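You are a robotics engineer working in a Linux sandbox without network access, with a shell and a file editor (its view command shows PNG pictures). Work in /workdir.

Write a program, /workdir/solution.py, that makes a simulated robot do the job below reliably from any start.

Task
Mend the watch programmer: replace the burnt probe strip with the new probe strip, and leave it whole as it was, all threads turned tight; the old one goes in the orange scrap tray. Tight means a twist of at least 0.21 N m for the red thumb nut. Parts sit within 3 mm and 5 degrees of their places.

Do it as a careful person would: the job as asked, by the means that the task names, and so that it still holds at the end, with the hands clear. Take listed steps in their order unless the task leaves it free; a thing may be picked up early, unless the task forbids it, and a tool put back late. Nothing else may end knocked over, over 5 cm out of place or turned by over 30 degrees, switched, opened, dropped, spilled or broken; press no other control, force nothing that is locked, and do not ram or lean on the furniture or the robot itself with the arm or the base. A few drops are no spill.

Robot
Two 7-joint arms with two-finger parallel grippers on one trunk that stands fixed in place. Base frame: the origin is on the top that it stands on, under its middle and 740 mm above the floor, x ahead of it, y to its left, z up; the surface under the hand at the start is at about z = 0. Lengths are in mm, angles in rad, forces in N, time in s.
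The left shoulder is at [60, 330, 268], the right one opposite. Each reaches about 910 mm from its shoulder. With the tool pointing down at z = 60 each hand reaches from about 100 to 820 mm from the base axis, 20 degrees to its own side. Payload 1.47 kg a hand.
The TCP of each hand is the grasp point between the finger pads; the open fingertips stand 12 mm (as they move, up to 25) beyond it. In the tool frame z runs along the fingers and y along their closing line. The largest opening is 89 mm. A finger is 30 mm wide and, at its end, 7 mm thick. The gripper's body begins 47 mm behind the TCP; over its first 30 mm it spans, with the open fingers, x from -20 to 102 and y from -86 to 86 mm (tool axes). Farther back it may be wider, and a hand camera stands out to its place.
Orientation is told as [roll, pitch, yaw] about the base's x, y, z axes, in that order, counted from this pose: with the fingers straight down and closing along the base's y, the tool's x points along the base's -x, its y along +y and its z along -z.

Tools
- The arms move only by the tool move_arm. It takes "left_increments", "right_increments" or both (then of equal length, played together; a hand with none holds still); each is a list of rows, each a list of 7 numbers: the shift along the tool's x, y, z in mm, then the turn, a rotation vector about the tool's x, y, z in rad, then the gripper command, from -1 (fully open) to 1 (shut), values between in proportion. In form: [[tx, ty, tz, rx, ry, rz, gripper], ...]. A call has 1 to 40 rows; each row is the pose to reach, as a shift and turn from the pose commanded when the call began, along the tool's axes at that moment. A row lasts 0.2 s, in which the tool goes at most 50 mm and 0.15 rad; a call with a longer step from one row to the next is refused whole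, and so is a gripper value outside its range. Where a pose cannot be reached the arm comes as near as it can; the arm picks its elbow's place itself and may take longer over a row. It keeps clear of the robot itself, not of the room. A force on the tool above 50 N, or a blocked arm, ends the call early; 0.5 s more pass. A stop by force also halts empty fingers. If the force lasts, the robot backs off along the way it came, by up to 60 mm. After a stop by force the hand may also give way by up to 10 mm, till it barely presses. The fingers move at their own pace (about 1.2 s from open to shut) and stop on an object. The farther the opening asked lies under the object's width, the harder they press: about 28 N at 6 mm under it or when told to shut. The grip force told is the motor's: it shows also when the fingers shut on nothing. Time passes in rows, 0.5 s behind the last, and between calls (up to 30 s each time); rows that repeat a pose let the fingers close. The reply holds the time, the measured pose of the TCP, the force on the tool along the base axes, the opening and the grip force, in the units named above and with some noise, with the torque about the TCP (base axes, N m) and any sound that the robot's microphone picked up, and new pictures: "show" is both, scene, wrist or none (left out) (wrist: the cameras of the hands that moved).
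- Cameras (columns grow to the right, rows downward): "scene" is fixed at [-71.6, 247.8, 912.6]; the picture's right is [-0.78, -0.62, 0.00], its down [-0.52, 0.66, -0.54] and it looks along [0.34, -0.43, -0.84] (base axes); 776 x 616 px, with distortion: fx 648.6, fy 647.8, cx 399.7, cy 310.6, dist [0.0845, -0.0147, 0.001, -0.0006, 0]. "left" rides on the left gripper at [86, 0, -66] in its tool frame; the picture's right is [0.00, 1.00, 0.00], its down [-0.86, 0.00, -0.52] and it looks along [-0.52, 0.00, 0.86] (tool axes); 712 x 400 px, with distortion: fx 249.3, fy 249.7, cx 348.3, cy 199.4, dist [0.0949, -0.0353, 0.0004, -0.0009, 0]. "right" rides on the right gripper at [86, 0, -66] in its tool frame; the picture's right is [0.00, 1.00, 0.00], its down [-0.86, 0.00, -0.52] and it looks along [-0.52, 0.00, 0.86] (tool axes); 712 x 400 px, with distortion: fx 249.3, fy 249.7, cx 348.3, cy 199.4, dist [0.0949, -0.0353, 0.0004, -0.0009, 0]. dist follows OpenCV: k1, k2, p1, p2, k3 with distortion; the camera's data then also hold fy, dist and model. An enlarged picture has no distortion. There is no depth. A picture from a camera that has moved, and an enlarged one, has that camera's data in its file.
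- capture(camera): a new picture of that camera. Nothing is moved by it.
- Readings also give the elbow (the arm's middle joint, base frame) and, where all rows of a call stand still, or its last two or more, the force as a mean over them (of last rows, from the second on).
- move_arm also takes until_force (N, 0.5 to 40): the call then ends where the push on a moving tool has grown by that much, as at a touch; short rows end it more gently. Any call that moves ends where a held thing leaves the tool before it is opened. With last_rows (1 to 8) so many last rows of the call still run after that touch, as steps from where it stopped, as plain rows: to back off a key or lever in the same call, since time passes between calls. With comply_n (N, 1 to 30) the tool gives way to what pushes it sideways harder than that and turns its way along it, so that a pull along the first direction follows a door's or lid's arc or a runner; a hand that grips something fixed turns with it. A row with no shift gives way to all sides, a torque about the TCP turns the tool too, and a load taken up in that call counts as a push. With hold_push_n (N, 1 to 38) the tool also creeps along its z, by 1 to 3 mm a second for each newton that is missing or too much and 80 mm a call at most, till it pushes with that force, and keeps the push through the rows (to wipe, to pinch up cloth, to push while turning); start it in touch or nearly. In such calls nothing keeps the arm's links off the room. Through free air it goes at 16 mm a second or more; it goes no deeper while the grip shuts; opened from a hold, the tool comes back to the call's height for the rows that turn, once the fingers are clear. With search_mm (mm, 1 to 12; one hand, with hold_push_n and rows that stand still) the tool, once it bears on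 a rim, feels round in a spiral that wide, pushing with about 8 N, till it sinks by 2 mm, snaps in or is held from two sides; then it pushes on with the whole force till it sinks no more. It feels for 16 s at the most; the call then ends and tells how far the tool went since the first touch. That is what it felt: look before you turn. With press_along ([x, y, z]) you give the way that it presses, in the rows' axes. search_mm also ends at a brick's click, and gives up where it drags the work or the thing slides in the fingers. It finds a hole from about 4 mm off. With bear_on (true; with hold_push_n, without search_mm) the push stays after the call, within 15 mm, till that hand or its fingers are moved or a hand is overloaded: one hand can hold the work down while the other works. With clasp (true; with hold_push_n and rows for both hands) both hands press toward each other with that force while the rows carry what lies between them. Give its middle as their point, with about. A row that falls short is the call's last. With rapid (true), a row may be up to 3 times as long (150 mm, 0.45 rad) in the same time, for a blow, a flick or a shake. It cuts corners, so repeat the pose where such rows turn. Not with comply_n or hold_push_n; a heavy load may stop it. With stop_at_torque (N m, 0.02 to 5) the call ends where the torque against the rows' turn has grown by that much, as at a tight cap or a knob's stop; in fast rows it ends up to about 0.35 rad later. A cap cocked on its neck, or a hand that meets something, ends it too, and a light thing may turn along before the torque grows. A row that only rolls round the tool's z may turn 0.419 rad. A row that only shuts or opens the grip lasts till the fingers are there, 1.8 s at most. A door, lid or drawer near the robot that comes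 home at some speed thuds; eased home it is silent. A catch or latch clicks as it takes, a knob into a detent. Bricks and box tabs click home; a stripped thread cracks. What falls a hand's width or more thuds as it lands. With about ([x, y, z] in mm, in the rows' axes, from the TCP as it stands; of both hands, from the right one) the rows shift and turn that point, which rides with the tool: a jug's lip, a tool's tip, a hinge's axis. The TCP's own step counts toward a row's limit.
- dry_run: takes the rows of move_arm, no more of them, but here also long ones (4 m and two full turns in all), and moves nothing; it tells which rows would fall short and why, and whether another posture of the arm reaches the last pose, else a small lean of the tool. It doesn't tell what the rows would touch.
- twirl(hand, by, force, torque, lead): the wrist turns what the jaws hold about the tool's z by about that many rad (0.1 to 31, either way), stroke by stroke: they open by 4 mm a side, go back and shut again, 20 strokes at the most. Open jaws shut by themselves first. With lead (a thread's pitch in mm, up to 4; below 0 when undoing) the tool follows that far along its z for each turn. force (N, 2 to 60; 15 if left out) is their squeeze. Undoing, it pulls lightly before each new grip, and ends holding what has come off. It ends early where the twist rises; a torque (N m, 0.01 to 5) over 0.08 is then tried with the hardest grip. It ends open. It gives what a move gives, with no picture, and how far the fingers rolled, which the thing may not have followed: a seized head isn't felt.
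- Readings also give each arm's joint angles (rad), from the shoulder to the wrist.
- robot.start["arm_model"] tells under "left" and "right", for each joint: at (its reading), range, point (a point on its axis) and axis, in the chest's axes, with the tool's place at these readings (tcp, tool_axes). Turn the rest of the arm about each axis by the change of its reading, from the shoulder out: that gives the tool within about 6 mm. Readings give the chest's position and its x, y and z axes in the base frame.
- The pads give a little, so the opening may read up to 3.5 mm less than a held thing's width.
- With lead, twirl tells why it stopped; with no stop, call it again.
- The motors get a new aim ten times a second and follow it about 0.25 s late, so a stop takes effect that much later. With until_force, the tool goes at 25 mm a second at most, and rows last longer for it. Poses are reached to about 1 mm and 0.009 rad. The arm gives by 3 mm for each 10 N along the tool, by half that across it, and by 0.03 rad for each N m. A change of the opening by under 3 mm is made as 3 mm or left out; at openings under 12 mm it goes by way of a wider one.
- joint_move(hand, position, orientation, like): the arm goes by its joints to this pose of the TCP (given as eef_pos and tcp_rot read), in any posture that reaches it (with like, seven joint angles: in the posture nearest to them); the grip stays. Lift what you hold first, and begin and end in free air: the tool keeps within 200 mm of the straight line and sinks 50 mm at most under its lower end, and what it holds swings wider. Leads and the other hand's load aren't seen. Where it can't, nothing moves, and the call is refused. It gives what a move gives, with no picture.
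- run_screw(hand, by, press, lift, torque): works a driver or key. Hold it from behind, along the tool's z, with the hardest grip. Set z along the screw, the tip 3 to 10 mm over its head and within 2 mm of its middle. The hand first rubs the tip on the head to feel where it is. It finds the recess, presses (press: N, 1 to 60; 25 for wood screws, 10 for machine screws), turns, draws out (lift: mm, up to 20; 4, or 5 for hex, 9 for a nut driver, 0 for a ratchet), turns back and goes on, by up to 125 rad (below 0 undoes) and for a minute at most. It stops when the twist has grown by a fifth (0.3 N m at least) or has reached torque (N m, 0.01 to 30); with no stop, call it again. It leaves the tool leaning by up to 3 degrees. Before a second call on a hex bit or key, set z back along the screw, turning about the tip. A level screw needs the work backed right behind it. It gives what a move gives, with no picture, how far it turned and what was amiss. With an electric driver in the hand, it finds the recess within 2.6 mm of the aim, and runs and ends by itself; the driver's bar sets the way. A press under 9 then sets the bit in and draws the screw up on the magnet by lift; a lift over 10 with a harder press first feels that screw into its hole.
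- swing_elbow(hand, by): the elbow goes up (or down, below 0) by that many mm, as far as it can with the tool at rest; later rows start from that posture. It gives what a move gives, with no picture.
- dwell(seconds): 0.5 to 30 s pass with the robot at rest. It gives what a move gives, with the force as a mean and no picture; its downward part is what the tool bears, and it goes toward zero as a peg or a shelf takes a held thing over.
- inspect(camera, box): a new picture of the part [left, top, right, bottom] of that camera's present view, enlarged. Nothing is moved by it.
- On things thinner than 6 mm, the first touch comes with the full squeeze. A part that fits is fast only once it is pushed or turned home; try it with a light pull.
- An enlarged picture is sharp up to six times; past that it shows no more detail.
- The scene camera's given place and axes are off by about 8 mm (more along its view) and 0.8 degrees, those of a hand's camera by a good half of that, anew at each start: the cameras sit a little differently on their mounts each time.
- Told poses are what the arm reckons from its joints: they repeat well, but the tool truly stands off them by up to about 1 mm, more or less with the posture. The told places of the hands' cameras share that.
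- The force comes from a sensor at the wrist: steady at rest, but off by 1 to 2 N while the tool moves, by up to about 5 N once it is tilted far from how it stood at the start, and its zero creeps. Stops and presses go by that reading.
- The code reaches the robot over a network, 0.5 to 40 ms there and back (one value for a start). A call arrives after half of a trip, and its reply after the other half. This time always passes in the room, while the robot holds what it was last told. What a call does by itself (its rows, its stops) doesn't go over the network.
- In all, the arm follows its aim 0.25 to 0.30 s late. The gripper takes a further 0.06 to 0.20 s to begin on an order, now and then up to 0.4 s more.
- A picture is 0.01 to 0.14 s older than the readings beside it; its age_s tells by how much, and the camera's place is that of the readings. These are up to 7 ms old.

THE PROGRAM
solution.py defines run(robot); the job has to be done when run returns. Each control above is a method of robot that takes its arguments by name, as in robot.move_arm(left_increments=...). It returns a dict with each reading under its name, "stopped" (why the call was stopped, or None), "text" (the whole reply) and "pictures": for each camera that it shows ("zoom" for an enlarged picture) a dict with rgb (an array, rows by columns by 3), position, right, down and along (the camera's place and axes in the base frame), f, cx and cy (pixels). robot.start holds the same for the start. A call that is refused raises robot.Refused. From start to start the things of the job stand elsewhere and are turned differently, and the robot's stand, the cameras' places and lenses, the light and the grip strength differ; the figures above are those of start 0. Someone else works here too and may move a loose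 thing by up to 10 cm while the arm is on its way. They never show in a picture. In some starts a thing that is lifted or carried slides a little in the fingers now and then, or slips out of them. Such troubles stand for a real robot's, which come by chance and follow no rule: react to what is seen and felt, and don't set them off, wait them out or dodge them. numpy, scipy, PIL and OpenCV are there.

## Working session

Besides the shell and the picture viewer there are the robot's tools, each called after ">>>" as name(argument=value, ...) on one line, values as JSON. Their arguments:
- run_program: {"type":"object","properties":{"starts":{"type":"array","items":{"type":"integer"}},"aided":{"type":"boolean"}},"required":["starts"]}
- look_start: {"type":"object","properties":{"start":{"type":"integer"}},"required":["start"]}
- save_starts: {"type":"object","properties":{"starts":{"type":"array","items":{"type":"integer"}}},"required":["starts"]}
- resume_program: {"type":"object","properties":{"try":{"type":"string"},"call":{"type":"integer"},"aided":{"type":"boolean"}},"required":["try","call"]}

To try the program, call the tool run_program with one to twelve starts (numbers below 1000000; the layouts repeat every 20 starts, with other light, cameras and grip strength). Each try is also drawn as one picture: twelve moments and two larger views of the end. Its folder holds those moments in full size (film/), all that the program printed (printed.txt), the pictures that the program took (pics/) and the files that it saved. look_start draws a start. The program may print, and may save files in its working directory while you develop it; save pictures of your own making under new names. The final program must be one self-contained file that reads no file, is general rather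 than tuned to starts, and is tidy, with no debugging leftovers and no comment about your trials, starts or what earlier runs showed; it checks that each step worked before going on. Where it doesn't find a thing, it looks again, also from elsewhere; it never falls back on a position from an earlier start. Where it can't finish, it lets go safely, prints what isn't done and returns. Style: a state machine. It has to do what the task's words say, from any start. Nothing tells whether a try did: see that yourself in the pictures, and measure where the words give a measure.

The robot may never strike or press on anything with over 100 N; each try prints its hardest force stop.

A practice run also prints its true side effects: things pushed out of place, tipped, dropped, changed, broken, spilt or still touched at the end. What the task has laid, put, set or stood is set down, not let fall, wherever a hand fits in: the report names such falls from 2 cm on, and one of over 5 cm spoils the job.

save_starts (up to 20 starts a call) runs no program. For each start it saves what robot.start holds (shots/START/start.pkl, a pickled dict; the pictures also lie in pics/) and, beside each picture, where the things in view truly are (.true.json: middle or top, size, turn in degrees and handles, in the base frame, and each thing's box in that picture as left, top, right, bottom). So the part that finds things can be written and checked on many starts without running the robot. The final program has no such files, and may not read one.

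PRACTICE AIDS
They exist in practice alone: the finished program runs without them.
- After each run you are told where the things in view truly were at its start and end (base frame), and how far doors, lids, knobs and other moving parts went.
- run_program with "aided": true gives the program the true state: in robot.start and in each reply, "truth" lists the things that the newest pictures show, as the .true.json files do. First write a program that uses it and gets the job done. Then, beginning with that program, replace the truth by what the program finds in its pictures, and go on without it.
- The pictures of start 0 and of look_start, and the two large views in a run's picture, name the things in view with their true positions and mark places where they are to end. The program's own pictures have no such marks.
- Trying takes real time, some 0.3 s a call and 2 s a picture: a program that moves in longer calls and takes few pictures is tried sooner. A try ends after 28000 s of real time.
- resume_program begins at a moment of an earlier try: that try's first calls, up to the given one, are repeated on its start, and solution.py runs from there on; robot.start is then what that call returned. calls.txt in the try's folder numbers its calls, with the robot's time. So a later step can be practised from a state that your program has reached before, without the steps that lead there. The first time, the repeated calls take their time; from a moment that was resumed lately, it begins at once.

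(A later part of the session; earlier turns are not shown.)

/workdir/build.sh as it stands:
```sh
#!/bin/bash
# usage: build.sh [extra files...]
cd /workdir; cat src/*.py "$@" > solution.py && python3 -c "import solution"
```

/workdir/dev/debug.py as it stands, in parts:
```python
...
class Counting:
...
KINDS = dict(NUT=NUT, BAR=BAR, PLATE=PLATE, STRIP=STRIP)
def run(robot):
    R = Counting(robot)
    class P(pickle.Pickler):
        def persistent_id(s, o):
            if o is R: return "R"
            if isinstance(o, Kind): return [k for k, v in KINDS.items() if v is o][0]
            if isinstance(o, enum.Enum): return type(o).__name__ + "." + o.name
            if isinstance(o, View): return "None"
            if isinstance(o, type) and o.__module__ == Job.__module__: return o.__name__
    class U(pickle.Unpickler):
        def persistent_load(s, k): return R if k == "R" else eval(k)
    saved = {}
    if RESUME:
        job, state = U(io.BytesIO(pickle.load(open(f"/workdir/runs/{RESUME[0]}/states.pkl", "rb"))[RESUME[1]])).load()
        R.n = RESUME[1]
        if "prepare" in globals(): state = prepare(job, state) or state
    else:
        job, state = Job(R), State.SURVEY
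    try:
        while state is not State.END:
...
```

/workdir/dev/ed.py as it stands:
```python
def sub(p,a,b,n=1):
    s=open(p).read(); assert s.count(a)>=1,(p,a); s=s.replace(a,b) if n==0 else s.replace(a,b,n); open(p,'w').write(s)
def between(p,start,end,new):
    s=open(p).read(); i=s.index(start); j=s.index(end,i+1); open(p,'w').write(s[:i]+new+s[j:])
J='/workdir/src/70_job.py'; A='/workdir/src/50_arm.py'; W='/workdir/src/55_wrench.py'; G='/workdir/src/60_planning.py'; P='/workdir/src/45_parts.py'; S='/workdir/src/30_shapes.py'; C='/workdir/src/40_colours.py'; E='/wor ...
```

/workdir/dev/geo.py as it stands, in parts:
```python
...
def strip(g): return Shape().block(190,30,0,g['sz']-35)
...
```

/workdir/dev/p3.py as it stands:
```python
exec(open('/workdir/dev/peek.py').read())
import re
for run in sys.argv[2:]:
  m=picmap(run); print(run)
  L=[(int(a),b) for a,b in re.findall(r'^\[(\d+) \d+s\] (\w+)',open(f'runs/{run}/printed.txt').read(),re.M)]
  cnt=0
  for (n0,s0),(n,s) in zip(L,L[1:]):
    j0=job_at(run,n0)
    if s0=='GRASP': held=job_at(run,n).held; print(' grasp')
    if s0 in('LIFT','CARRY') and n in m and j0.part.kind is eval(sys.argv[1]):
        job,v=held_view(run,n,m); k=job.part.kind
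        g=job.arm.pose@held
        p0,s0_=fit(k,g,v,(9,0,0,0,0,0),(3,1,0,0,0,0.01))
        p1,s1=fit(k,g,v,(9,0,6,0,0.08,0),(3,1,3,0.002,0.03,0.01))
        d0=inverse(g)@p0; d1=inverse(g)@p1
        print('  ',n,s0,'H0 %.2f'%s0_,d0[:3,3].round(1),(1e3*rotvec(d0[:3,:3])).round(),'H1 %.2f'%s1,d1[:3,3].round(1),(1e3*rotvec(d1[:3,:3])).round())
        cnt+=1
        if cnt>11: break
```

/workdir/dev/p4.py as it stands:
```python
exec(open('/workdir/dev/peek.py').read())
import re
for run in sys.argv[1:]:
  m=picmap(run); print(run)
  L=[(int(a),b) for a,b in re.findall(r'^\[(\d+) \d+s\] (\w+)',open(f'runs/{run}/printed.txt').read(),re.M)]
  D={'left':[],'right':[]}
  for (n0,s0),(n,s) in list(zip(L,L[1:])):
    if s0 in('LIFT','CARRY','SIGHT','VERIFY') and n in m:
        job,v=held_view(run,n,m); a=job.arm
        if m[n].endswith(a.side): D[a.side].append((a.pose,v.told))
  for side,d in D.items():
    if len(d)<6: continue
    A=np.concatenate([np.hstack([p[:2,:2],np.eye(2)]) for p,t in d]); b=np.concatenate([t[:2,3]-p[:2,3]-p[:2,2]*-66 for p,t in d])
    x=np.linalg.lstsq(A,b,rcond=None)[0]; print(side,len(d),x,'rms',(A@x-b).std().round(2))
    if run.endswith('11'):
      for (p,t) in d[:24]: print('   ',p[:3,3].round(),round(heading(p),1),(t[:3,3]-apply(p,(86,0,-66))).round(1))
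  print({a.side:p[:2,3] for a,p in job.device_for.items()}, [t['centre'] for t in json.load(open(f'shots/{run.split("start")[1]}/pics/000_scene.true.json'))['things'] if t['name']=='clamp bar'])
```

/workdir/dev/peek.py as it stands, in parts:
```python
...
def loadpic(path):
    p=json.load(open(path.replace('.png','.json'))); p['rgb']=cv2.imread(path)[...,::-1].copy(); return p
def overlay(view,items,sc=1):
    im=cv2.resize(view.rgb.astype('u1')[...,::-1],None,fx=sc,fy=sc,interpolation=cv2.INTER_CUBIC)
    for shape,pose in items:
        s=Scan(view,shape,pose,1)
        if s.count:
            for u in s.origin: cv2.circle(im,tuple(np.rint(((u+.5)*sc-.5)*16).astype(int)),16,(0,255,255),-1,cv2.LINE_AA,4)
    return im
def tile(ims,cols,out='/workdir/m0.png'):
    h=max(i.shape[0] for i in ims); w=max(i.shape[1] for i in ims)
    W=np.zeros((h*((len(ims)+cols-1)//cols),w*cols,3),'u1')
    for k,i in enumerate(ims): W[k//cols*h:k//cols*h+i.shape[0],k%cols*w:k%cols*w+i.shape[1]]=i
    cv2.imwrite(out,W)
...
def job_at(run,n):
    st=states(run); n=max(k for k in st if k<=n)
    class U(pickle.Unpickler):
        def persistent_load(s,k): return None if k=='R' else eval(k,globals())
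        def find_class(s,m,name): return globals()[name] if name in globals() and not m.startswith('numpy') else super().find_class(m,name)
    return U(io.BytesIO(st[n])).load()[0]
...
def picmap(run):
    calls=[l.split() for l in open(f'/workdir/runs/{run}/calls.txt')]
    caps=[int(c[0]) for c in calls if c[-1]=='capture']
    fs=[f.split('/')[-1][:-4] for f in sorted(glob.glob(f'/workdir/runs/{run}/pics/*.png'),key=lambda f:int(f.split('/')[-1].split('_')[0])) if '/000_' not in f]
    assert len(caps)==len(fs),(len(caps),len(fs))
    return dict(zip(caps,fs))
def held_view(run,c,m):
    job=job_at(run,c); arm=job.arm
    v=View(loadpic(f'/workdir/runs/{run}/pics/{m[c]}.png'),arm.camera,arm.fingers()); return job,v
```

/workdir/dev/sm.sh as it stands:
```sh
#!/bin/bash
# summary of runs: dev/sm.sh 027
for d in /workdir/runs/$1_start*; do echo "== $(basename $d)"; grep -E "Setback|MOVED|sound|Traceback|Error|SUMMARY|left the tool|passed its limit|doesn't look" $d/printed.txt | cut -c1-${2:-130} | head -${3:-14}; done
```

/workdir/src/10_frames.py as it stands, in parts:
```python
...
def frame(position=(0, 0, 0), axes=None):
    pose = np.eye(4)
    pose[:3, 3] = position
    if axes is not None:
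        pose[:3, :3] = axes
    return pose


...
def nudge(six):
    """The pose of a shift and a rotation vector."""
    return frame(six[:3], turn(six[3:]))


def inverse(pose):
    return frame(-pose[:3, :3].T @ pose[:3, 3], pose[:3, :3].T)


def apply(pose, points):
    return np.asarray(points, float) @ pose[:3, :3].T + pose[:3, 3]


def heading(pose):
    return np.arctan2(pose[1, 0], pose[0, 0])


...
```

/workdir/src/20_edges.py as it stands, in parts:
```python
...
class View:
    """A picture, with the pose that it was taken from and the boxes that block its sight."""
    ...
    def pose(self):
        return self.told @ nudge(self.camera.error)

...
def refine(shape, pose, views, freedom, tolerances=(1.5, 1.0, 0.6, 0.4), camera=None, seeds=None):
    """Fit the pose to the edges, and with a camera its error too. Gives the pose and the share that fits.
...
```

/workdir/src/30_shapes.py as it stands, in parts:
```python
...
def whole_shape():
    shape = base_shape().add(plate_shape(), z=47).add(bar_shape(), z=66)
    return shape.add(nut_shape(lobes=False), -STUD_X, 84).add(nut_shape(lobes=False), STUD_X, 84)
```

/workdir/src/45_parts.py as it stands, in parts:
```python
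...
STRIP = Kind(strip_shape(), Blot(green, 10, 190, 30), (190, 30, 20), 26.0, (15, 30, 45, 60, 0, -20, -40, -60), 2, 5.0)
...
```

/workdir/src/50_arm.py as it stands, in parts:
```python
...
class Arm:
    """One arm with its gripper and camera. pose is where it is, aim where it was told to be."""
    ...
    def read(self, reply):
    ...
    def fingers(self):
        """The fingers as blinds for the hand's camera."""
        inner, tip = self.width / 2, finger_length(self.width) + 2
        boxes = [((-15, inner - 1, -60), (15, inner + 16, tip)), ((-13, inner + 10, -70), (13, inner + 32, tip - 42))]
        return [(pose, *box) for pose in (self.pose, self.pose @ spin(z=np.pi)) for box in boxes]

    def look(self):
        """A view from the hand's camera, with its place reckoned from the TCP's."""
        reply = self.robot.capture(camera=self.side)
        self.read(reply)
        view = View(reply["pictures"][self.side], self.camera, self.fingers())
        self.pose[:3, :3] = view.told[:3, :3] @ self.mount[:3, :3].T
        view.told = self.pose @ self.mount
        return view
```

>>> run_program(starts=[11,18,1,2,3,4], aided=true)

```text
start 11: the program crashed; ended at 12 s after 7 calls; force stops 0; side effects: none; picture: runs/027_start11/film.png
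truly, at the start (base frame, mm): new probe strip middle [191.0, 206.0, 10.0], turned 161.0 degrees; nest plate middle [308.0, -53.0, 53.0], turned -45.0 degrees; clamp bar middle [308.0, -53.0, 75.0], turned -45.0 degrees; blue watch module middle [255.0, 0.0, 60.0], turned -45.0 degrees; blue watch module middle [290.0, -35.0, 60.0], turned -45.0 degrees; blue watch module middle [325.0, -71.0, 60.0], turned -45.0 degrees; blue watch module middle [361.0, -106.0, 60.0], turned -45.0 degrees; red thumb nut middle [226.0, 28.0, 93.0], turned -45.0 degrees; red thumb nut middle [389.0, -134.0, 93.0], turned -45.0 degrees; orange scrap tray top [569.0, -244.0, 4.0], turned -45.0 degrees; leaflet middle [465.0, 181.0, 133.0], turned -45.0 degrees; orange scrap tray middle [569.0, -244.0, 17.0], turned -45.0 degrees
truly, at the end (base frame, mm): new probe strip middle [191.0, 206.0, 10.0], turned 161.0 degrees; nest plate middle [308.0, -53.0, 53.0], turned -45.0 degrees; clamp bar middle [308.0, -53.0, 75.0], turned -45.0 degrees; blue watch module middle [255.0, 0.0, 60.0], turned -45.0 degrees; blue watch module middle [290.0, -35.0, 60.0], turned -45.0 degrees; blue watch module middle [325.0, -71.0, 60.0], turned -45.0 degrees; blue watch module middle [361.0, -106.0, 60.0], turned -45.0 degrees; red thumb nut middle [226.0, 28.0, 93.0], turned -45.0 degrees; red thumb nut middle [389.0, -134.0, 93.0], turned -45.0 degrees; orange scrap tray top [569.0, -244.0, 4.0], turned -45.0 degrees
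[0 0s] SURVEY  
Traceback (most recent call last):
  File "solution.py", line 1760, in run
    state = job.advance(state)
  File "solution.py", line 1124, in advance
    return getattr(self, state.name.lower())()
           ~~~~~~~~~~~~~~~~~~~~~~~~~~~~~~~~~^^
  File "solution.py", line 1215, in survey
    self.views += self.overview(swing)
                  ~~~~~~~~~~~~~^^^^^^^
  File "solution.py", line 1189, in overview
    views.append(arm.look())
                 ~~~~~~~~^^
  File "solution.py", line 800, in look
    self.read(reply)
    ~~~~~~~~~^^^^^^^
  File "solution.py", line 705, in read
    self.pose = frame(reading("eef_pos"), Rotation.from_euler("xyz", reading("tcp_rot")).as_matrix() @ TOOL_AT_ZERO)
                      ~~~~~~~^^^^^^^^^^^
  File "solution.py", line 703, in reading
    return np.array(reply[f"{self.side}_{name}"], float)
                    ~~~~~^^^^^^^^^^^^^^^^^^^^^^^
KeyError: 'left_eef_pos'

start 18: the program crashed; ended at 9 s after 5 calls; force stops 0; side effects: none; picture: runs/027_start18/film.png
truly, at the start (base frame, mm): new probe strip middle [219.0, 302.0, 10.0], turned -135.0 degrees; nest plate middle [330.0, 45.0, 53.0], turned -90.0 degrees; clamp bar middle [330.0, 45.0, 75.0], turned -90.0 degrees; blue watch module middle [330.0, 120.0, 60.0], turned -90.0 degrees; blue watch module middle [330.0, 70.0, 60.0], turned -90.0 degrees; blue watch module middle [330.0, 20.0, 60.0], turned -90.0 degrees; blue watch module middle [330.0, -30.0, 60.0], turned -90.0 degrees; red thumb nut middle [330.0, 160.0, 93.0], turned -90.0 degrees; red thumb nut middle [330.0, -70.0, 93.0], turned -90.0 degrees; orange scrap tray top [380.0, -275.0, 4.0], turned -90.0 degrees; leaflet middle [493.0, 93.0, 133.0],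 turned -92.0 degrees; orange scrap tray middle [380.0, -275.0, 17.0], turned -90.0 degrees
truly, at the end (base frame, mm): new probe strip middle [219.0, 302.0, 10.0], turned -135.0 degrees; nest plate middle [330.0, 45.0, 53.0], turned -90.0 degrees; clamp bar middle [330.0, 45.0, 75.0], turned -90.0 degrees; blue watch module middle [330.0, 120.0, 60.0], turned -90.0 degrees; blue watch module middle [330.0, 70.0, 60.0], turned -90.0 degrees; blue watch module middle [330.0, 20.0, 60.0], turned -90.0 degrees; blue watch module middle [330.0, -30.0, 60.0], turned -90.0 degrees; red thumb nut middle [330.0, 160.0, 93.0], turned -90.0 degrees; red thumb nut middle [330.0, -70.0, 93.0], turned -90.0 degrees; orange scrap tray top [380.0, -275.0, 4.0], turned -90.0 degrees
[0 0s] SURVEY  
Traceback (most recent call last):
  File "solution.py", line 1760, in run
    state = job.advance(state)
  File "solution.py", line 1124, in advance
    return getattr(self, state.name.lower())()
           ~~~~~~~~~~~~~~~~~~~~~~~~~~~~~~~~~^^
  File "solution.py", line 1215, in survey
    self.views += self.overview(swing)
                  ~~~~~~~~~~~~~^^^^^^^
  File "solution.py", line 1189, in overview
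    views.append(arm.look())
                 ~~~~~~~~^^
  File "solution.py", line 800, in look
    self.read(reply)
    ~~~~~~~~~^^^^^^^
  File "solution.py", line 705, in read
    self.pose = frame(reading("eef_pos"), Rotation.from_euler("xyz", reading("tcp_rot")).as_matrix() @ TOOL_AT_ZERO)
                      ~~~~~~~^^^^^^^^^^^
  File "solution.py", line 703, in reading
    return np.array(reply[f"{self.side}_{name}"], float)
                    ~~~~~^^^^^^^^^^^^^^^^^^^^^^^
KeyError: 'left_eef_pos'

start 1: the program crashed; ended at 12 s after 7 calls; force stops 0; side effects: none; picture: runs/027_start1/film.png
truly, at the start (base frame, mm): new probe strip middle [269.0, 228.0, 10.0], turned -36.0 degrees; nest plate middle [280.0, -55.0, 53.0], turned -90.0 degrees; clamp bar middle [280.0, -55.0, 75.0], turned -90.0 degrees; blue watch module middle [280.0, 20.0, 60.0], turned -90.0 degrees; blue watch module middle [280.0, -30.0, 60.0], turned -90.0 degrees; blue watch module middle [280.0, -80.0, 60.0], turned -90.0 degrees; blue watch module middle [280.0, -130.0, 60.0], turned -90.0 degrees; red thumb nut middle [280.0, 60.0, 93.0], turned -90.0 degrees; red thumb nut middle [280.0, -170.0, 93.0], turned -90.0 degrees; orange scrap tray top [330.0, -375.0, 4.0], turned -90.0 degrees; leaflet middle [545.0, 24.0, 133.0], turned -88.0 degrees; orange scrap tray middle [330.0, -375.0, 17.0], turned -90.0 degrees
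truly, at the end (base frame, mm): new probe strip middle [269.0, 228.0, 10.0], turned -36.0 degrees; nest plate middle [280.0, -55.0, 53.0], turned -90.0 degrees; clamp bar middle [280.0, -55.0, 75.0], turned -90.0 degrees; blue watch module middle [280.0, 20.0, 60.0], turned -90.0 degrees; blue watch module middle [280.0, -30.0, 60.0], turned -90.0 degrees; blue watch module middle [280.0, -80.0, 60.0], turned -90.0 degrees; blue watch module middle [280.0, -130.0, 60.0], turned -90.0 degrees; red thumb nut middle [280.0, 60.0, 93.0], turned -90.0 degrees; red thumb nut middle [280.0, -170.0, 93.0], turned -90.0 degrees; orange scrap tray top [330.0, -375.0, 4.0], turned -90.0 degrees
[0 0s] SURVEY  
Traceback (most recent call last):
  File "solution.py", line 1760, in run
    state = job.advance(state)
  File "solution.py", line 1124, in advance
    return getattr(self, state.name.lower())()
           ~~~~~~~~~~~~~~~~~~~~~~~~~~~~~~~~~^^
  File "solution.py", line 1215, in survey
    self.views += self.overview(swing)
                  ~~~~~~~~~~~~~^^^^^^^
  File "solution.py", line 1189, in overview
    views.append(arm.look())
                 ~~~~~~~~^^
  File "solution.py", line 800, in look
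    self.read(reply)
    ~~~~~~~~~^^^^^^^
  File "solution.py", line 705, in read
    self.pose = frame(reading("eef_pos"), Rotation.from_euler("xyz", reading("tcp_rot")).as_matrix() @ TOOL_AT_ZERO)
                      ~~~~~~~^^^^^^^^^^^
  File "solution.py", line 703, in reading
    return np.array(reply[f"{self.side}_{name}"], float)
                    ~~~~~^^^^^^^^^^^^^^^^^^^^^^^
KeyError: 'left_eef_pos'

start 2: the program crashed; ended at 10 s after 6 calls; force stops 0; side effects: none; picture: runs/027_start2/film.png
truly, at the start (base frame, mm): new probe strip middle [201.0, 242.0, 10.0], turned 169.0 degrees; nest plate middle [380.0, 95.0, 53.0], turned -90.0 degrees; clamp bar middle [380.0, 95.0, 75.0], turned -90.0 degrees; blue watch module middle [380.0, 170.0, 60.0], turned -90.0 degrees; blue watch module middle [380.0, 120.0, 60.0], turned -90.0 degrees; blue watch module middle [380.0, 70.0, 60.0], turned -90.0 degrees; blue watch module middle [380.0, 20.0, 60.0], turned -90.0 degrees; red thumb nut middle [380.0, 210.0, 93.0], turned -90.0 degrees; red thumb nut middle [380.0, -20.0, 93.0], turned -90.0 degrees; orange scrap tray top [430.0, -225.0, 4.0], turned -90.0 degrees; leaflet middle [609.0, 223.0, 133.0], turned -90.0 degrees; orange scrap tray middle [430.0, -225.0, 17.0], turned -90.0 degrees
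truly, at the end (base frame, mm): new probe strip middle [201.0, 242.0, 10.0], turned 169.0 degrees; nest plate middle [380.0, 95.0, 53.0], turned -90.0 degrees; clamp bar middle [380.0, 95.0, 75.0], turned -90.0 degrees; blue watch module middle [380.0, 170.0, 60.0], turned -90.0 degrees; blue watch module middle [380.0, 120.0, 60.0], turned -90.0 degrees; blue watch module middle [380.0, 70.0, 60.0], turned -90.0 degrees; blue watch module middle [380.0, 20.0, 60.0], turned -90.0 degrees; red thumb nut middle [380.0, 210.0, 93.0], turned -90.0 degrees; red thumb nut middle [380.0, -20.0, 93.0], turned -90.0 degrees; orange scrap tray top [430.0, -225.0, 4.0], turned -90.0 degrees
[0 0s] SURVEY  
Traceback (most recent call last):
  File "solution.py", line 1760, in run
    state = job.advance(state)
  File "solution.py", line 1124, in advance
    return getattr(self, state.name.lower())()
           ~~~~~~~~~~~~~~~~~~~~~~~~~~~~~~~~~^^
  File "solution.py", line 1215, in survey
    self.views += self.overview(swing)
                  ~~~~~~~~~~~~~^^^^^^^
  File "solution.py", line 1189, in overview
    views.append(arm.look())
                 ~~~~~~~~^^
  File "solution.py", line 800, in look
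    self.read(reply)
    ~~~~~~~~~^^^^^^^
  File "solution.py", line 705, in read
    self.pose = frame(reading("eef_pos"), Rotation.from_euler("xyz", reading("tcp_rot")).as_matrix() @ TOOL_AT_ZERO)
                      ~~~~~~~^^^^^^^^^^^
  File "solution.py", line 703, in reading
    return np.array(reply[f"{self.side}_{name}"], float)
                    ~~~~~^^^^^^^^^^^^^^^^^^^^^^^
KeyError: 'left_eef_pos'

start 3: the program crashed; ended at 9 s after 5 calls; force stops 0; side effects: none; picture: runs/027_start3/film.png
truly, at the start (base frame, mm): new probe strip middle [171.0, 140.0, 10.0], turned 3.0 degrees; nest plate middle [230.0, -205.0, 53.0], turned -90.0 degrees; clamp bar middle [230.0, -205.0, 75.0], turned -90.0 degrees; blue watch module middle [230.0, -130.0, 60.0], turned -90.0 degrees; blue watch module middle [230.0, -180.0, 60.0], turned -90.0 degrees; blue watch module middle [230.0, -230.0, 60.0], turned -90.0 degrees; blue watch module middle [230.0, -280.0, 60.0], turned -90.0 degrees; red thumb nut middle [230.0, -90.0, 93.0], turned -90.0 degrees; red thumb nut middle [230.0, -320.0, 93.0], turned -90.0 degrees; orange scrap tray top [280.0, -525.0, 4.0], turned -90.0 degrees; leaflet middle [475.0, -125.0, 133.0], turned -94.0 degrees; orange scrap tray middle [280.0, -525.0, 17.0], turned -90.0 degrees
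truly, at the end (base frame, mm): new probe strip middle [171.0, 140.0, 10.0], turned 3.0 degrees; nest plate middle [230.0, -205.0, 53.0], turned -90.0 degrees; clamp bar middle [230.0, -205.0, 75.0], turned -90.0 degrees; blue watch module middle [230.0, -130.0, 60.0], turned -90.0 degrees; blue watch module middle [230.0, -180.0, 60.0], turned -90.0 degrees; blue watch module middle [230.0, -230.0, 60.0], turned -90.0 degrees; blue watch module middle [230.0, -280.0, 60.0], turned -90.0 degrees; red thumb nut middle [230.0, -90.0, 93.0], turned -90.0 degrees; red thumb nut middle [230.0, -320.0, 93.0], turned -90.0 degrees; orange scrap tray top [280.0, -525.0, 4.0], turned -90.0 degrees
[0 0s] SURVEY  
Traceback (most recent call last):
  File "solution.py", line 1760, in run
    state = job.advance(state)
  File "solution.py", line 1124, in advance
    return getattr(self, state.name.lower())()
           ~~~~~~~~~~~~~~~~~~~~~~~~~~~~~~~~~^^
  File "solution.py", line 1215, in survey
    self.views += self.overview(swing)
                  ~~~~~~~~~~~~~^^^^^^^
  File "solution.py", line 1189, in overview
    views.append(arm.look())
                 ~~~~~~~~^^
  File "solution.py", line 800, in look
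    self.read(reply)
    ~~~~~~~~~^^^^^^^
  File "solution.py", line 705, in read
    self.pose = frame(reading("eef_pos"), Rotation.from_euler("xyz", reading("tcp_rot")).as_matrix() @ TOOL_AT_ZERO)
                      ~~~~~~~^^^^^^^^^^^
  File "solution.py", line 703, in reading
    return np.array(reply[f"{self.side}_{name}"], float)
                    ~~~~~^^^^^^^^^^^^^^^^^^^^^^^
KeyError: 'left_eef_pos'

start 4: the program crashed; ended at 12 s after 7 calls; force stops 0; side effects: none; picture: runs/027_start4/film.png
truly, at the start (base frame, mm): new probe strip middle [255.0, 382.0, 10.0], turned -178.0 degrees; nest plate middle [230.0, -55.0, 53.0], turned -90.0 degrees; clamp bar middle [230.0, -55.0, 75.0], turned -90.0 degrees; blue watch module middle [230.0, 20.0, 60.0], turned -90.0 degrees; blue watch module middle [230.0, -30.0, 60.0], turned -90.0 degrees; blue watch module middle [230.0, -80.0, 60.0], turned -90.0 degrees; blue watch module middle [230.0, -130.0, 60.0], turned -90.0 degrees; red thumb nut middle [230.0, 60.0, 93.0], turned -90.0 degrees; red thumb nut middle [230.0, -170.0, 93.0], turned -90.0 degrees; orange scrap tray top [280.0, -375.0, 4.0], turned -90.0 degrees; leaflet middle [446.0, 7.0, 133.0], turned -96.0 degrees; orange scrap tray middle [280.0, -375.0, 17.0], turned -90.0 degrees
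truly, at the end (base frame, mm): new probe strip middle [255.0, 382.0, 10.0], turned -178.0 degrees; nest plate middle [230.0, -55.0, 53.0], turned -90.0 degrees; clamp bar middle [230.0, -55.0, 75.0], turned -90.0 degrees; blue watch module middle [230.0, 20.0, 60.0], turned -90.0 degrees; blue watch module middle [230.0, -30.0, 60.0], turned -90.0 degrees; blue watch module middle [230.0, -80.0, 60.0], turned -90.0 degrees; blue watch module middle [230.0, -130.0, 60.0], turned -90.0 degrees; red thumb nut middle [230.0, 60.0, 93.0], turned -90.0 degrees; red thumb nut middle [230.0, -170.0, 93.0], turned -90.0 degrees; orange scrap tray top [280.0, -375.0, 4.0], turned -90.0 degrees
[0 0s] SURVEY  
Traceback (most recent call last):
  File "solution.py", line 1760, in run
    state = job.advance(state)
  File "solution.py", line 1124, in advance
    return getattr(self, state.name.lower())()
           ~~~~~~~~~~~~~~~~~~~~~~~~~~~~~~~~~^^
  File "solution.py", line 1215, in survey
    self.views += self.overview(swing)
                  ~~~~~~~~~~~~~^^^^^^^
  File "solution.py", line 1189, in overview
    views.append(arm.look())
                 ~~~~~~~~^^
  File "solution.py", line 800, in look
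    self.read(reply)
    ~~~~~~~~~^^^^^^^
  File "solution.py", line 705, in read
    self.pose = frame(reading("eef_pos"), Rotation.from_euler("xyz", reading("tcp_rot")).as_matrix() @ TOOL_AT_ZERO)
                      ~~~~~~~^^^^^^^^^^^
  File "solution.py", line 703, in reading
    return np.array(reply[f"{self.side}_{name}"], float)
                    ~~~~~^^^^^^^^^^^^^^^^^^^^^^^
KeyError: 'left_eef_pos'
```

```bash
cd /workdir && python3 - <<'E'
exec(open('/workdir/dev/ed.py').read())
sub(A,'''        reply = self.robot.capture(camera=self.side)
        self.read(reply)
        view = View(reply["pictures"][self.side], self.camera, self.fingers())
        self.pose[:3, :3] = view.told[:3, :3] @ self.mount[:3, :3].T
''','''        view = View(self.robot.capture(camera=self.side)["pictures"][self.side], self.camera, self.fingers())
        self.pose = frame(self.pose[:3, 3], view.told[:3, :3] @ self.mount[:3, :3].T)
''')
# keep the tool's own output short: the log goes to a file
sub(D,'''def run(robot):
    R = Counting(robot)''','''def run(robot):
    import sys, traceback
    out = sys.stdout; sys.stdout = open("log.txt", "w", buffering=1)
    try: _run(robot)
    except Exception: traceback.print_exc(file=sys.stdout)
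    finally:
        sys.stdout.close(); sys.stdout = out
        L = [l.strip()[:110] for l in open("log.txt") if any(k in l for k in ("Setback", "MOVED", "Error", "SUMMARY"))]
        print("\\n".join(L if len(L) < 9 else L[:6] + [f"... {len(L)}"] + L[-2:]))
def _run(robot):
    R = Counting(robot)''')
E
sed -i 's/printed.txt/log.txt/' dev/sm.sh dev/p3.py; ./build.sh dev/debug.py
```

```text
(no output)
```

>>> run_program(starts=[11], aided=true)

```text
start 11: the program ran to its end; ended at 886 s after 516 calls; force stops 0; side effects: none; picture: runs/028_start11/film.png
truly, at the start (base frame, mm): new probe strip middle [191.0, 206.0, 10.0], turned 161.0 degrees; nest plate middle [308.0, -53.0, 53.0], turned -45.0 degrees; clamp bar middle [308.0, -53.0, 75.0], turned -45.0 degrees; blue watch module middle [255.0, 0.0, 60.0], turned -45.0 degrees; blue watch module middle [290.0, -35.0, 60.0], turned -45.0 degrees; blue watch module middle [325.0, -71.0, 60.0], turned -45.0 degrees; blue watch module middle [361.0, -106.0, 60.0], turned -45.0 degrees; red thumb nut middle [226.0, 28.0, 93.0], turned -45.0 degrees; red thumb nut middle [389.0, -134.0, 93.0], turned -45.0 degrees; orange scrap tray top [569.0, -244.0, 4.0], turned -45.0 degrees; leaflet middle [465.0, 181.0, 133.0], turned -45.0 degrees; orange scrap tray middle [569.0, -244.0, 17.0], turned -45.0 degrees
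truly, at the end (base frame, mm): new probe strip middle [308.0, -52.0, 45.0], turned -45.0 degrees; nest plate middle [307.0, -53.0, 53.0], turned -45.0 degrees; clamp bar middle [307.0, -52.0, 75.0], turned -45.0 degrees; blue watch module middle [254.0, 1.0, 60.0], turned -45.0 degrees; blue watch module middle [289.0, -35.0, 60.0], turned -45.0 degrees; blue watch module middle [325.0, -70.0, 60.0], turned -45.0 degrees; blue watch module middle [360.0, -106.0, 60.0], turned -45.0 degrees; red thumb nut middle [226.0, 28.0, 93.0], turned 164.0 degrees; red thumb nut middle [389.0, -134.0, 93.0], turned 130.0 degrees; burnt probe strip middle [569.0, -246.0, 14.0], turned 135.0 degrees; orange scrap tray top [569.0, -244.0, 4.0], turned -45.0 degrees
Setback in GRASP: the new probe strip is no longer under the hand
Setback in LOWER: the clamp bar stops short of its place
SUMMARY calls 516 clock 886 left []
```

```bash
cd /workdir; ls runs/028_start11; grep -nE "hold|probe \(|down |Setback|nut [0-9]|cal |SIGHT" runs/028_start11/log.txt | cut -c1-170; grep -n -B12 "no longer under" runs/028_start11/log.txt | cut -c1-150
```

```text
calls.txt
film
film.png
log.txt
pics
printed.txt
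solution.py
states.pkl
3:   cal 0.68 n=4 [-1.16  5.22  7.14] [-3.  3. -2.] [306.52 -54.03] -0.7869
4:   cal 0.72 n=4 [ 3.34 -4.55 -6.3 ] [-6.  2. -5.] [307.66 -53.49] -0.7841
5:[33 56s] SIGHT left thumb nut right tool [-0. -0.] roll -1.8 -> TABLE [160. -96.] 83 roll 0.4
13:   hold d [ 0.9  0.1 -0.5] [0 0 0] | true-est [-0.7  0.1  1. ] span 20 est tilt 5
16:   hold d [-0.5 -0.1 -0.2] [0 0 0] | true-est [-0.3  0.2  0.7] span 19 est tilt 6
18:   down [ 0.1 -0.3 -1.1] [-0.1  0.3  0.2] [-0.03 -0.01  0.01]
23:[78 166s] SIGHT right thumb nut right tool [-0. -0.] roll -1.8 -> TABLE [ 288. -224.] 27 roll -0.4
31:   hold d [ 1.2 -0.4 -0.6] [0 0 0] | true-est [-1.1 -0.3  0.7] span 19 est tilt 3
34:   hold d [-0.5  0.3 -0.4] [0 0 0] | true-est [-0.8  0.4  0.2] span 19 est tilt 2
36:   down [ 0.8  0.5 -0.8] [-0.2  0.   0.2] [ 0.   -0.04  0.  ]
41:[123 280s] SIGHT clamp bar right tool [-30.   0.] roll 1.4 -> TABLE [ 315. -341.] -135 roll 0.8
47:   hold d [ 0.1  0.  -0.7] [ 0 -8  1] | true-est [-1.3 -0.5  0.4] span 19 est tilt 12
49:   hold d [ 0.1 -0.2  0.5] [ 0 -5  0] | true-est [-1.4 -0.1  1. ] span 22 est tilt 6
51:   down [-0.6  0.2  0.2] [ 0.   0.  -2.2] [ 0.04 -0.03  0.  ]
56:[145 312s] SIGHT nest plate right tool [-28.   0.] roll 1.4 -> TABLE [ 380. -420.] -135 roll 1.0
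62:   hold d [-0.   0.  -0.1] [0 2 1] | true-est [-1.1 -0.3  0.3] span 12 est tilt 5
64:   hold d [ 0.  0. -0.] [0 1 0] | true-est [-0.8 -0.1  0.4] span 13 est tilt 4
66:   down [1.5 0.4 0.1] [-0.5  0.1 -2.5] [ 0.   -0.05 -0.02]
71:[167 343s] SIGHT burnt probe strip right tool [-15.   0.] roll 1.5 -> TRAY [ 560. -244.] 131 roll -1.0
78:   hold d [ 0.3  0.  -0.6] [ 0 -3  1] | true-est [-1.4 -0.4  0.9] span 19 est tilt 3
82:   hold d [ 0.1  0.  -1.7] [ 0 11  1] | true-est [-1.1 -0.8  0.3] span 23 est tilt 11
84:   down [-0.6 -0.8 -0.9] [ 0.  -0.1 -0.5] [-0.04 -0.06  0.  ]
90:[191 378s] SIGHT new probe strip right tool [-30.   0.] roll -1.6 -> SEAT [308. -53.] -45 roll 1.4
95:Setback in GRASP: the new probe strip is no longer under the hand
100:[204 393s] SIGHT new probe strip right tool [-45.   0.] roll -1.7 -> SEAT [308. -53.] -45 roll 1.4
108:   hold d [ 0.4  0.1 -0.3] [ 0 -1  1] | true-est [-1.4 -0.1  0.2] span 20 est tilt 3
111:   hold d [ 0.8 -0.3 -0.6] [ 0 -6 -2] | true-est [-2.4  0.7  1.3] span 21 est tilt 5
113:   probe (0, 0) [0.2 0.7 3. ] [-0.2 -1.3  0.9] [ 0.15  0.11 -0.09]
115:   hold d [-0.1  0.1  0. ] [0 0 1] | true-est [-1.9  0.4  0.6] span 20 est tilt 7
116:   probe (1.3, 1.3) [-0.3 -0.3  1.2] [ 0.  -0.6  0.6] [ 0.    0.14 -0.05]
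118:   down [-0.3 -0.3  1.2] [ 0.  -0.5  0.3] [-0.04  0.11 -0.1 ]
123:[239 433s] SIGHT nest plate right tool [-28.   0.] roll 1.0 -> SEAT [308. -53.] -45 roll 1.4
130:   hold d [-0.  -0.  -0.3] [0 3 0] | true-est [-1.5 -0.5  0.4] span 12 est tilt 2
132:   hold d [-0. -0. -0.] [0 0 0] | true-est [-1.3 -0.7 -0.4] span 11 est tilt 2
134:   probe (0, 0) [ 0.5 -0.8 38.3] [ 0.2  0.1 -2.8] [0.05 0.04 0.04]
136:   down [ 0.4 -0.1  0.3] [ 0.5  0.  -1.9] [0.05 0.14 0.01]
141:[268 472s] SIGHT clamp bar right tool [-30.   0.] roll 0.7 -> SEAT [308. -53.] -45 roll 1.4
148:   hold d [ 0.  -0.  -0.1] [ 0 -2  0] | true-est [-1.4  0.1  0.6] span 18 est tilt 2
150:   hold d [-0.1  0.2 -0.5] [0 7 0] | true-est [-0.8 -0.4  1. ] span 20 est tilt 11
152:   probe (0, 0) [ 0.1 -0.  11.9] [ 0.  -0.2 -2.1] [0.04 0.   0.02]
154:   down [ 0.5  0.3 11.2] [-0.6  0.2 -1.1] [ 0.02 -0.02  0.02]
155:Setback in LOWER: the clamp bar stops short of its place
158:   hold d [ 0.  -0.  -0.3] [0 2 1] | true-est [-1.   0.3  1.2] span 18 est tilt 6
160:   hold d [-0.1  0.1 -3. ] [ 0 41  3] | true-est [-1.4 -0.4 -0.2] span 30 est tilt 41
162:   down [-1.1 -0.4  0.1] [ 0.1  0.2 -2.2] [-0.04 -0.04  0.  ]
166:[301 519s] SIGHT clamp bar right tool [-30.   0.] roll -0.0 -> SEAT [308. -53.] -45 roll 1.4
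173:   hold d [ 0.2 -0.   0. ] [ 0 -3  0] | true-est [-1.8 -0.5  0.3] span 18 est tilt 8
176:   hold d [ 0.   0.  -0.5] [ 0  6 -1] | true-est [-1.3 -0.2  1. ] span 22 est tilt 11
178:   probe (0, 0) [ 0.5 -0.2 12.8] [ 0.   0.1 -2.4] [0.02 0.04 0.  ]
180:   down [ 0.5 -0.1 -0.4] [-0.1  0.1 -1.8] [0.01 0.02 0.  ]
185:[329 554s] SIGHT left thumb nut right tool [0. 0.] roll 0.5 -> SEAT [226.  28.] 155 roll 1.8
188:[331 558s] SIGHT left thumb nut right tool [0. 0.] roll -1.3 -> SEAT [226.  28.] 155 roll 1.8
196:   hold d [-0.5 -0.1 -0.7] [0 0 0] | true-est [-0.8 -0.2  0.8] span 19 est tilt 8
199:   hold d [-0.6 -0.1 -0.5] [0 0 0] | true-est [0.  0.4 1.6] span 19 est tilt 2
201:   nut 6.0 6.0 [0.17 0.43] [0.  0.5 0.3]
208:[377 662s] SIGHT right thumb nut right tool [0. 0.] roll -0.7 -> SEAT [ 389. -135.] 172 roll 1.8
216:   hold d [-0.3  0.3 -0.6] [0 0 0] | true-est [-0.1  0.4  1. ] span 19 est tilt 5
219:   hold d [-0.4  0.3 -0.4] [0 0 0] | true-est [-0.3 -0.5  1.5] span 20 est tilt 6
221:   nut 5.8 5.8 [-0.   0.2] [-0.3  0.1 -0.2]
228:[423 763s] SIGHT right thumb nut right tool [-0. -0.] roll 1.8 -> SEAT [ 389. -135.] -45 roll 1.8
239:[439 790s] SIGHT left thumb nut right tool [-0. -0.] roll 1.8 -> SEAT [226.  28.] -45 roll 1.8
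250:[456 815s] SIGHT right thumb nut right tool [-0. -0.] roll 1.8 -> SEAT [ 389. -135.] -45 roll 1.8
262:[483 843s] SIGHT left thumb nut right tool [-0. -0.] roll 1.8 -> SEAT [226.  28.] -45 roll 1.8
83-[184 368s] LOWER  
84-   down [-0.6 -0.8 -0.9] [ 0.  -0.1 -0.5] [-0.04 -0.06  0.  ]
85-[188 375s] RELEASE  
86-[190 378s] VERIFY  
87-   tray 0.57 1.0 [ 568.17 -243.01] 2.35786221024503
88-   fit 0.81 [-1.4  0.8 -0. ] [ 0  0 -1] at [ 568.6 -245.6    4. ]
89-Done: burnt probe strip in the scrap tray.
90-[191 378s] SIGHT new probe strip right tool [-30.   0.] roll -1.6 -> SEAT [308. -53.] -45 roll 1.4
91-   fit 0.84 [-5.9  5.   0. ] [ 0  0 -2] at [192.  205.3   0. ]
92-   fit 0.78 [0.7 0.3 0. ] [ 0  0 -3] at [190.2 205.9   0. ]
93-[193 385s] GRASP  
94-   fit 0.15 [3.  3.9 0. ] [ 0  0 61] at [187.9 202.6  -0. ]
95:Setback in GRASP: the new probe strip is no longer under the hand
```

```bash
cd /workdir && sed -n '96,107p' runs/028_start11/log.txt | cut -c1-150; sed -i 's/printed.txt/log.txt/' dev/p4.py; cat >> dev/peek.py <<'E'
import re
def state_list(run): return [(int(a),b) for a,b in re.findall(r'^\[(\d+) \d+s\] (\w+)',open(f'/workdir/runs/{run}/log.txt').read(),re.M)]
E
cat > dev/p5.py <<'E'
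exec(open('/workdir/dev/peek.py').read())
run=sys.argv[1]; m=picmap(run); L=state_list(run)
n1=[n for n,s in L if s=='SIGHT'][0]; nc=[n for n,s in L if s=='CALIBRATE'][0]
job=job_at(run,n1); arm=job.arm
print(arm.side,arm.camera.error)
# offset c between told camera and TCP
cs=[]
for (n0,s0),(n,s) in zip(L,L[1:]):
    if s0 in('LIFT','CARRY','SIGHT') and n in m and m[n].endswith(arm.side):
        j=job_at(run,n); v=View(loadpic(f'runs/{run}/pics/{m[n]}.png'),arm.camera); cs.append((j.arm.pose,v.told))
def view(n,w=89):
    v=View(loadpic(f'runs/{run}/pics/{m[n]}.png'),arm.camera)
    R=v.told[:3,:3]@arm.mount[:3,:3].T
    v.told[:3,3]+=X[3:]+R@X[:3]
    v.tool=v.told@inverse(arm.mount); v.blinds=Arm.fingers(types.SimpleNamespace(width=w,pose=v.tool)); return v
A=np.concatenate([np.hstack([p[:3,:3],np.eye(3)]) for p,t in cs]); b=np.concatenate([(p@arm.mount-t)[:3,3] for p,t in cs])
X=np.linalg.lstsq(A,b,rcond=1e-2)[0]
cal=[view(n) for n in m if nc<n<=n1 and m[n].endswith(arm.side)]
near=[view(n,52) for n in m if n1<n<=[n for n,s in L if s=='UNSCREW'][0]]
D=job.device_for[arm]; sh=whole_shape()
for v in cal+near:
    p,s=refine(sh,D,[v],(3,3,0,0,0,0),(1.5,1,.6,.4)); p2,s=refine(sh,D,[v],(3,3,3,0,0,0),(1.5,1,.6,.4))
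    print(v.tool[:3,3].round(),round(heading(v.tool),1),'%.2f'%s,(p-D)[:3,3]@v.tool[:3,:3],(p2-D)[:3,3]@v.tool[:3,:3])
e0=arm.camera.error.copy()
for vs in (cal,cal+near):
    arm.camera.error=e0.copy()
    p,s=refine(sh,D,vs,(3,3,0,0,0,.02),(1.5,1,.6,.4,.4),arm.camera)
    e=arm.camera.error
    pt=np.array([85,0,12.]); d=apply(arm.mount@nudge(e)@inverse(arm.mount@nudge(e0)),pt)-pt
    print('%.2f'%s,e[:3],(1e3*e[3:]).round(1),p[:2,3],'in hand',d)
tile([overlay(v,[(sh,D)],1.4) for v in (cal[:2]+near)],2)
E
python3 dev/p5.py 028_start11
```

```text
[199 389s] RECOVER  
[201 391s] FIND  
   fit 0.13 [-4.5 -4.6  0. ] [ 0  0 13] at [197.8 208.2   0. ]
   fit 0.89 [-0.5  1.5 -0. ] [ 0  0 33] at [114.  161.7  -0. ]
[204 393s] SIGHT new probe strip right tool [-45.   0.] roll -1.7 -> SEAT [308. -53.] -45 roll 1.4
   fit 0.84 [ 0.1 -0.1  0. ] [0 0 0] at [113.9 161.8   0. ]
   fit 0.84 [ 0.1 -0.1  0. ] [ 0  0 34] at [113.9 161.8   0. ]
[206 395s] GRASP  
   fit 0.73 [-0.2  0.2 -0. ] [ 0  0 -1] at [114.  161.6  -0. ]
   fit 0.85 [-0.2 -0.1 -0. ] [0 0 0] at [114.  161.5   0. ]
[215 404s] LIFT  
   fit 0.86 [ 0.4  0.1 -0.3] [ 0 -1  1] at [113.  162.5  11.4]
right [ 3.34 -4.55 -6.3  -0.01  0.   -0.  ]
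[ 356. -104.  230.] -1.3 0.77 [-0.27  0.16 -0.  ] [-0.41  0.16  0.39]
[ 355. -104.  190.] 0.1 0.70 [-0.   -0.45 -0.  ] [-0.27 -0.41  0.61]
[257.  -5. 230.] 1.5 0.76 [-0.15  0.14  0.  ] [-0.11  0.17 -0.13]
[257.  -5. 190.] 2.9 0.71 [ 0.02 -0.05  0.  ] [ 0.23 -0.09 -0.77]
[226.  27. 162.] -0.7 0.86 [-0.64 -0.63  0.  ] [-1.11 -0.57  1.24]
[227.  28. 134.] -0.7 0.95 [-0.28 -0.66  0.  ] [-0.93 -0.61  1.42]
0.73 [ 2.94 -4.52 -6.38] [-5.8  3.4 -6.7] [307.64 -53.45] in hand [ 0.02 -0.37 -0.08]
0.76 [ 3.93 -3.82 -7.34] [-3.1 -0.1 -2.7] [307.44 -53.24] in hand [ 0.14  0.5  -1.25]
```

View /workdir/m0.png

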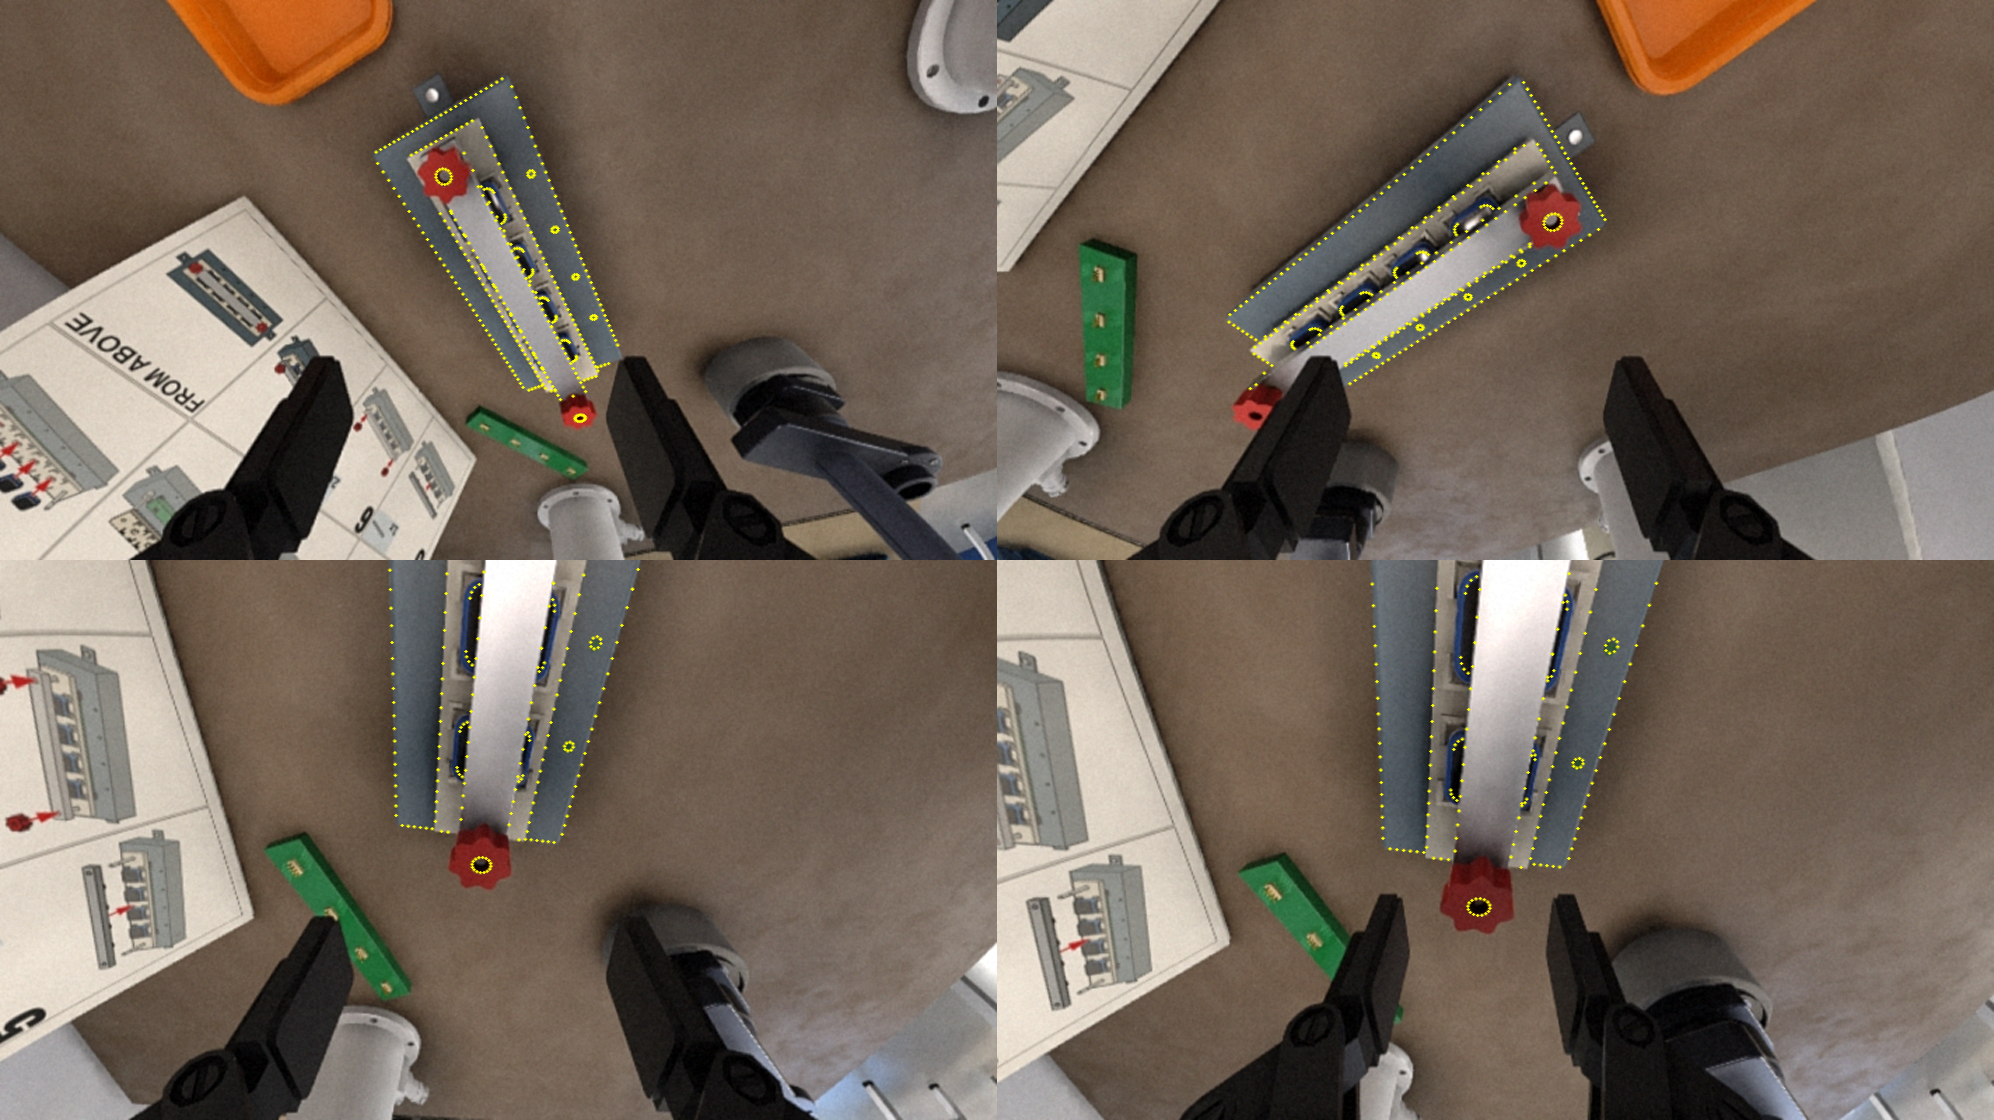

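```bash
cd /workdir && cat > dev/p1.py <<'E'
exec(open('/workdir/dev/peek.py').read())
run='028_start11'; m=picmap(run); L=state_list(run); ims=[]
for (n0,s0),(n,s) in zip(L,L[1:]):
    if s0=='LIFT' and n in m and job_at(run,n0).part.kind is STRIP:
        job,v=held_view(run,n,m); v.told=job.arm.pose@job.arm.mount
        ims.append(overlay(v,[(STRIP.shape,job.arm.pose@job.seen)],3)[:,700:1400])
    if s0=='SIGHT' and n in m and job_at(run,n0).part.kind is STRIP and len(ims)<4:
        job,v=held_view(run,n,m); v.told=job.arm.pose@job.arm.mount
        if job.part.pose[2,3]>30: ims.append(overlay(v,[(STRIP.shape,job.part.pose)],3)[:,700:1400])
tile(ims,3)
E
python3 dev/p1.py
```

```text
(no output)
```

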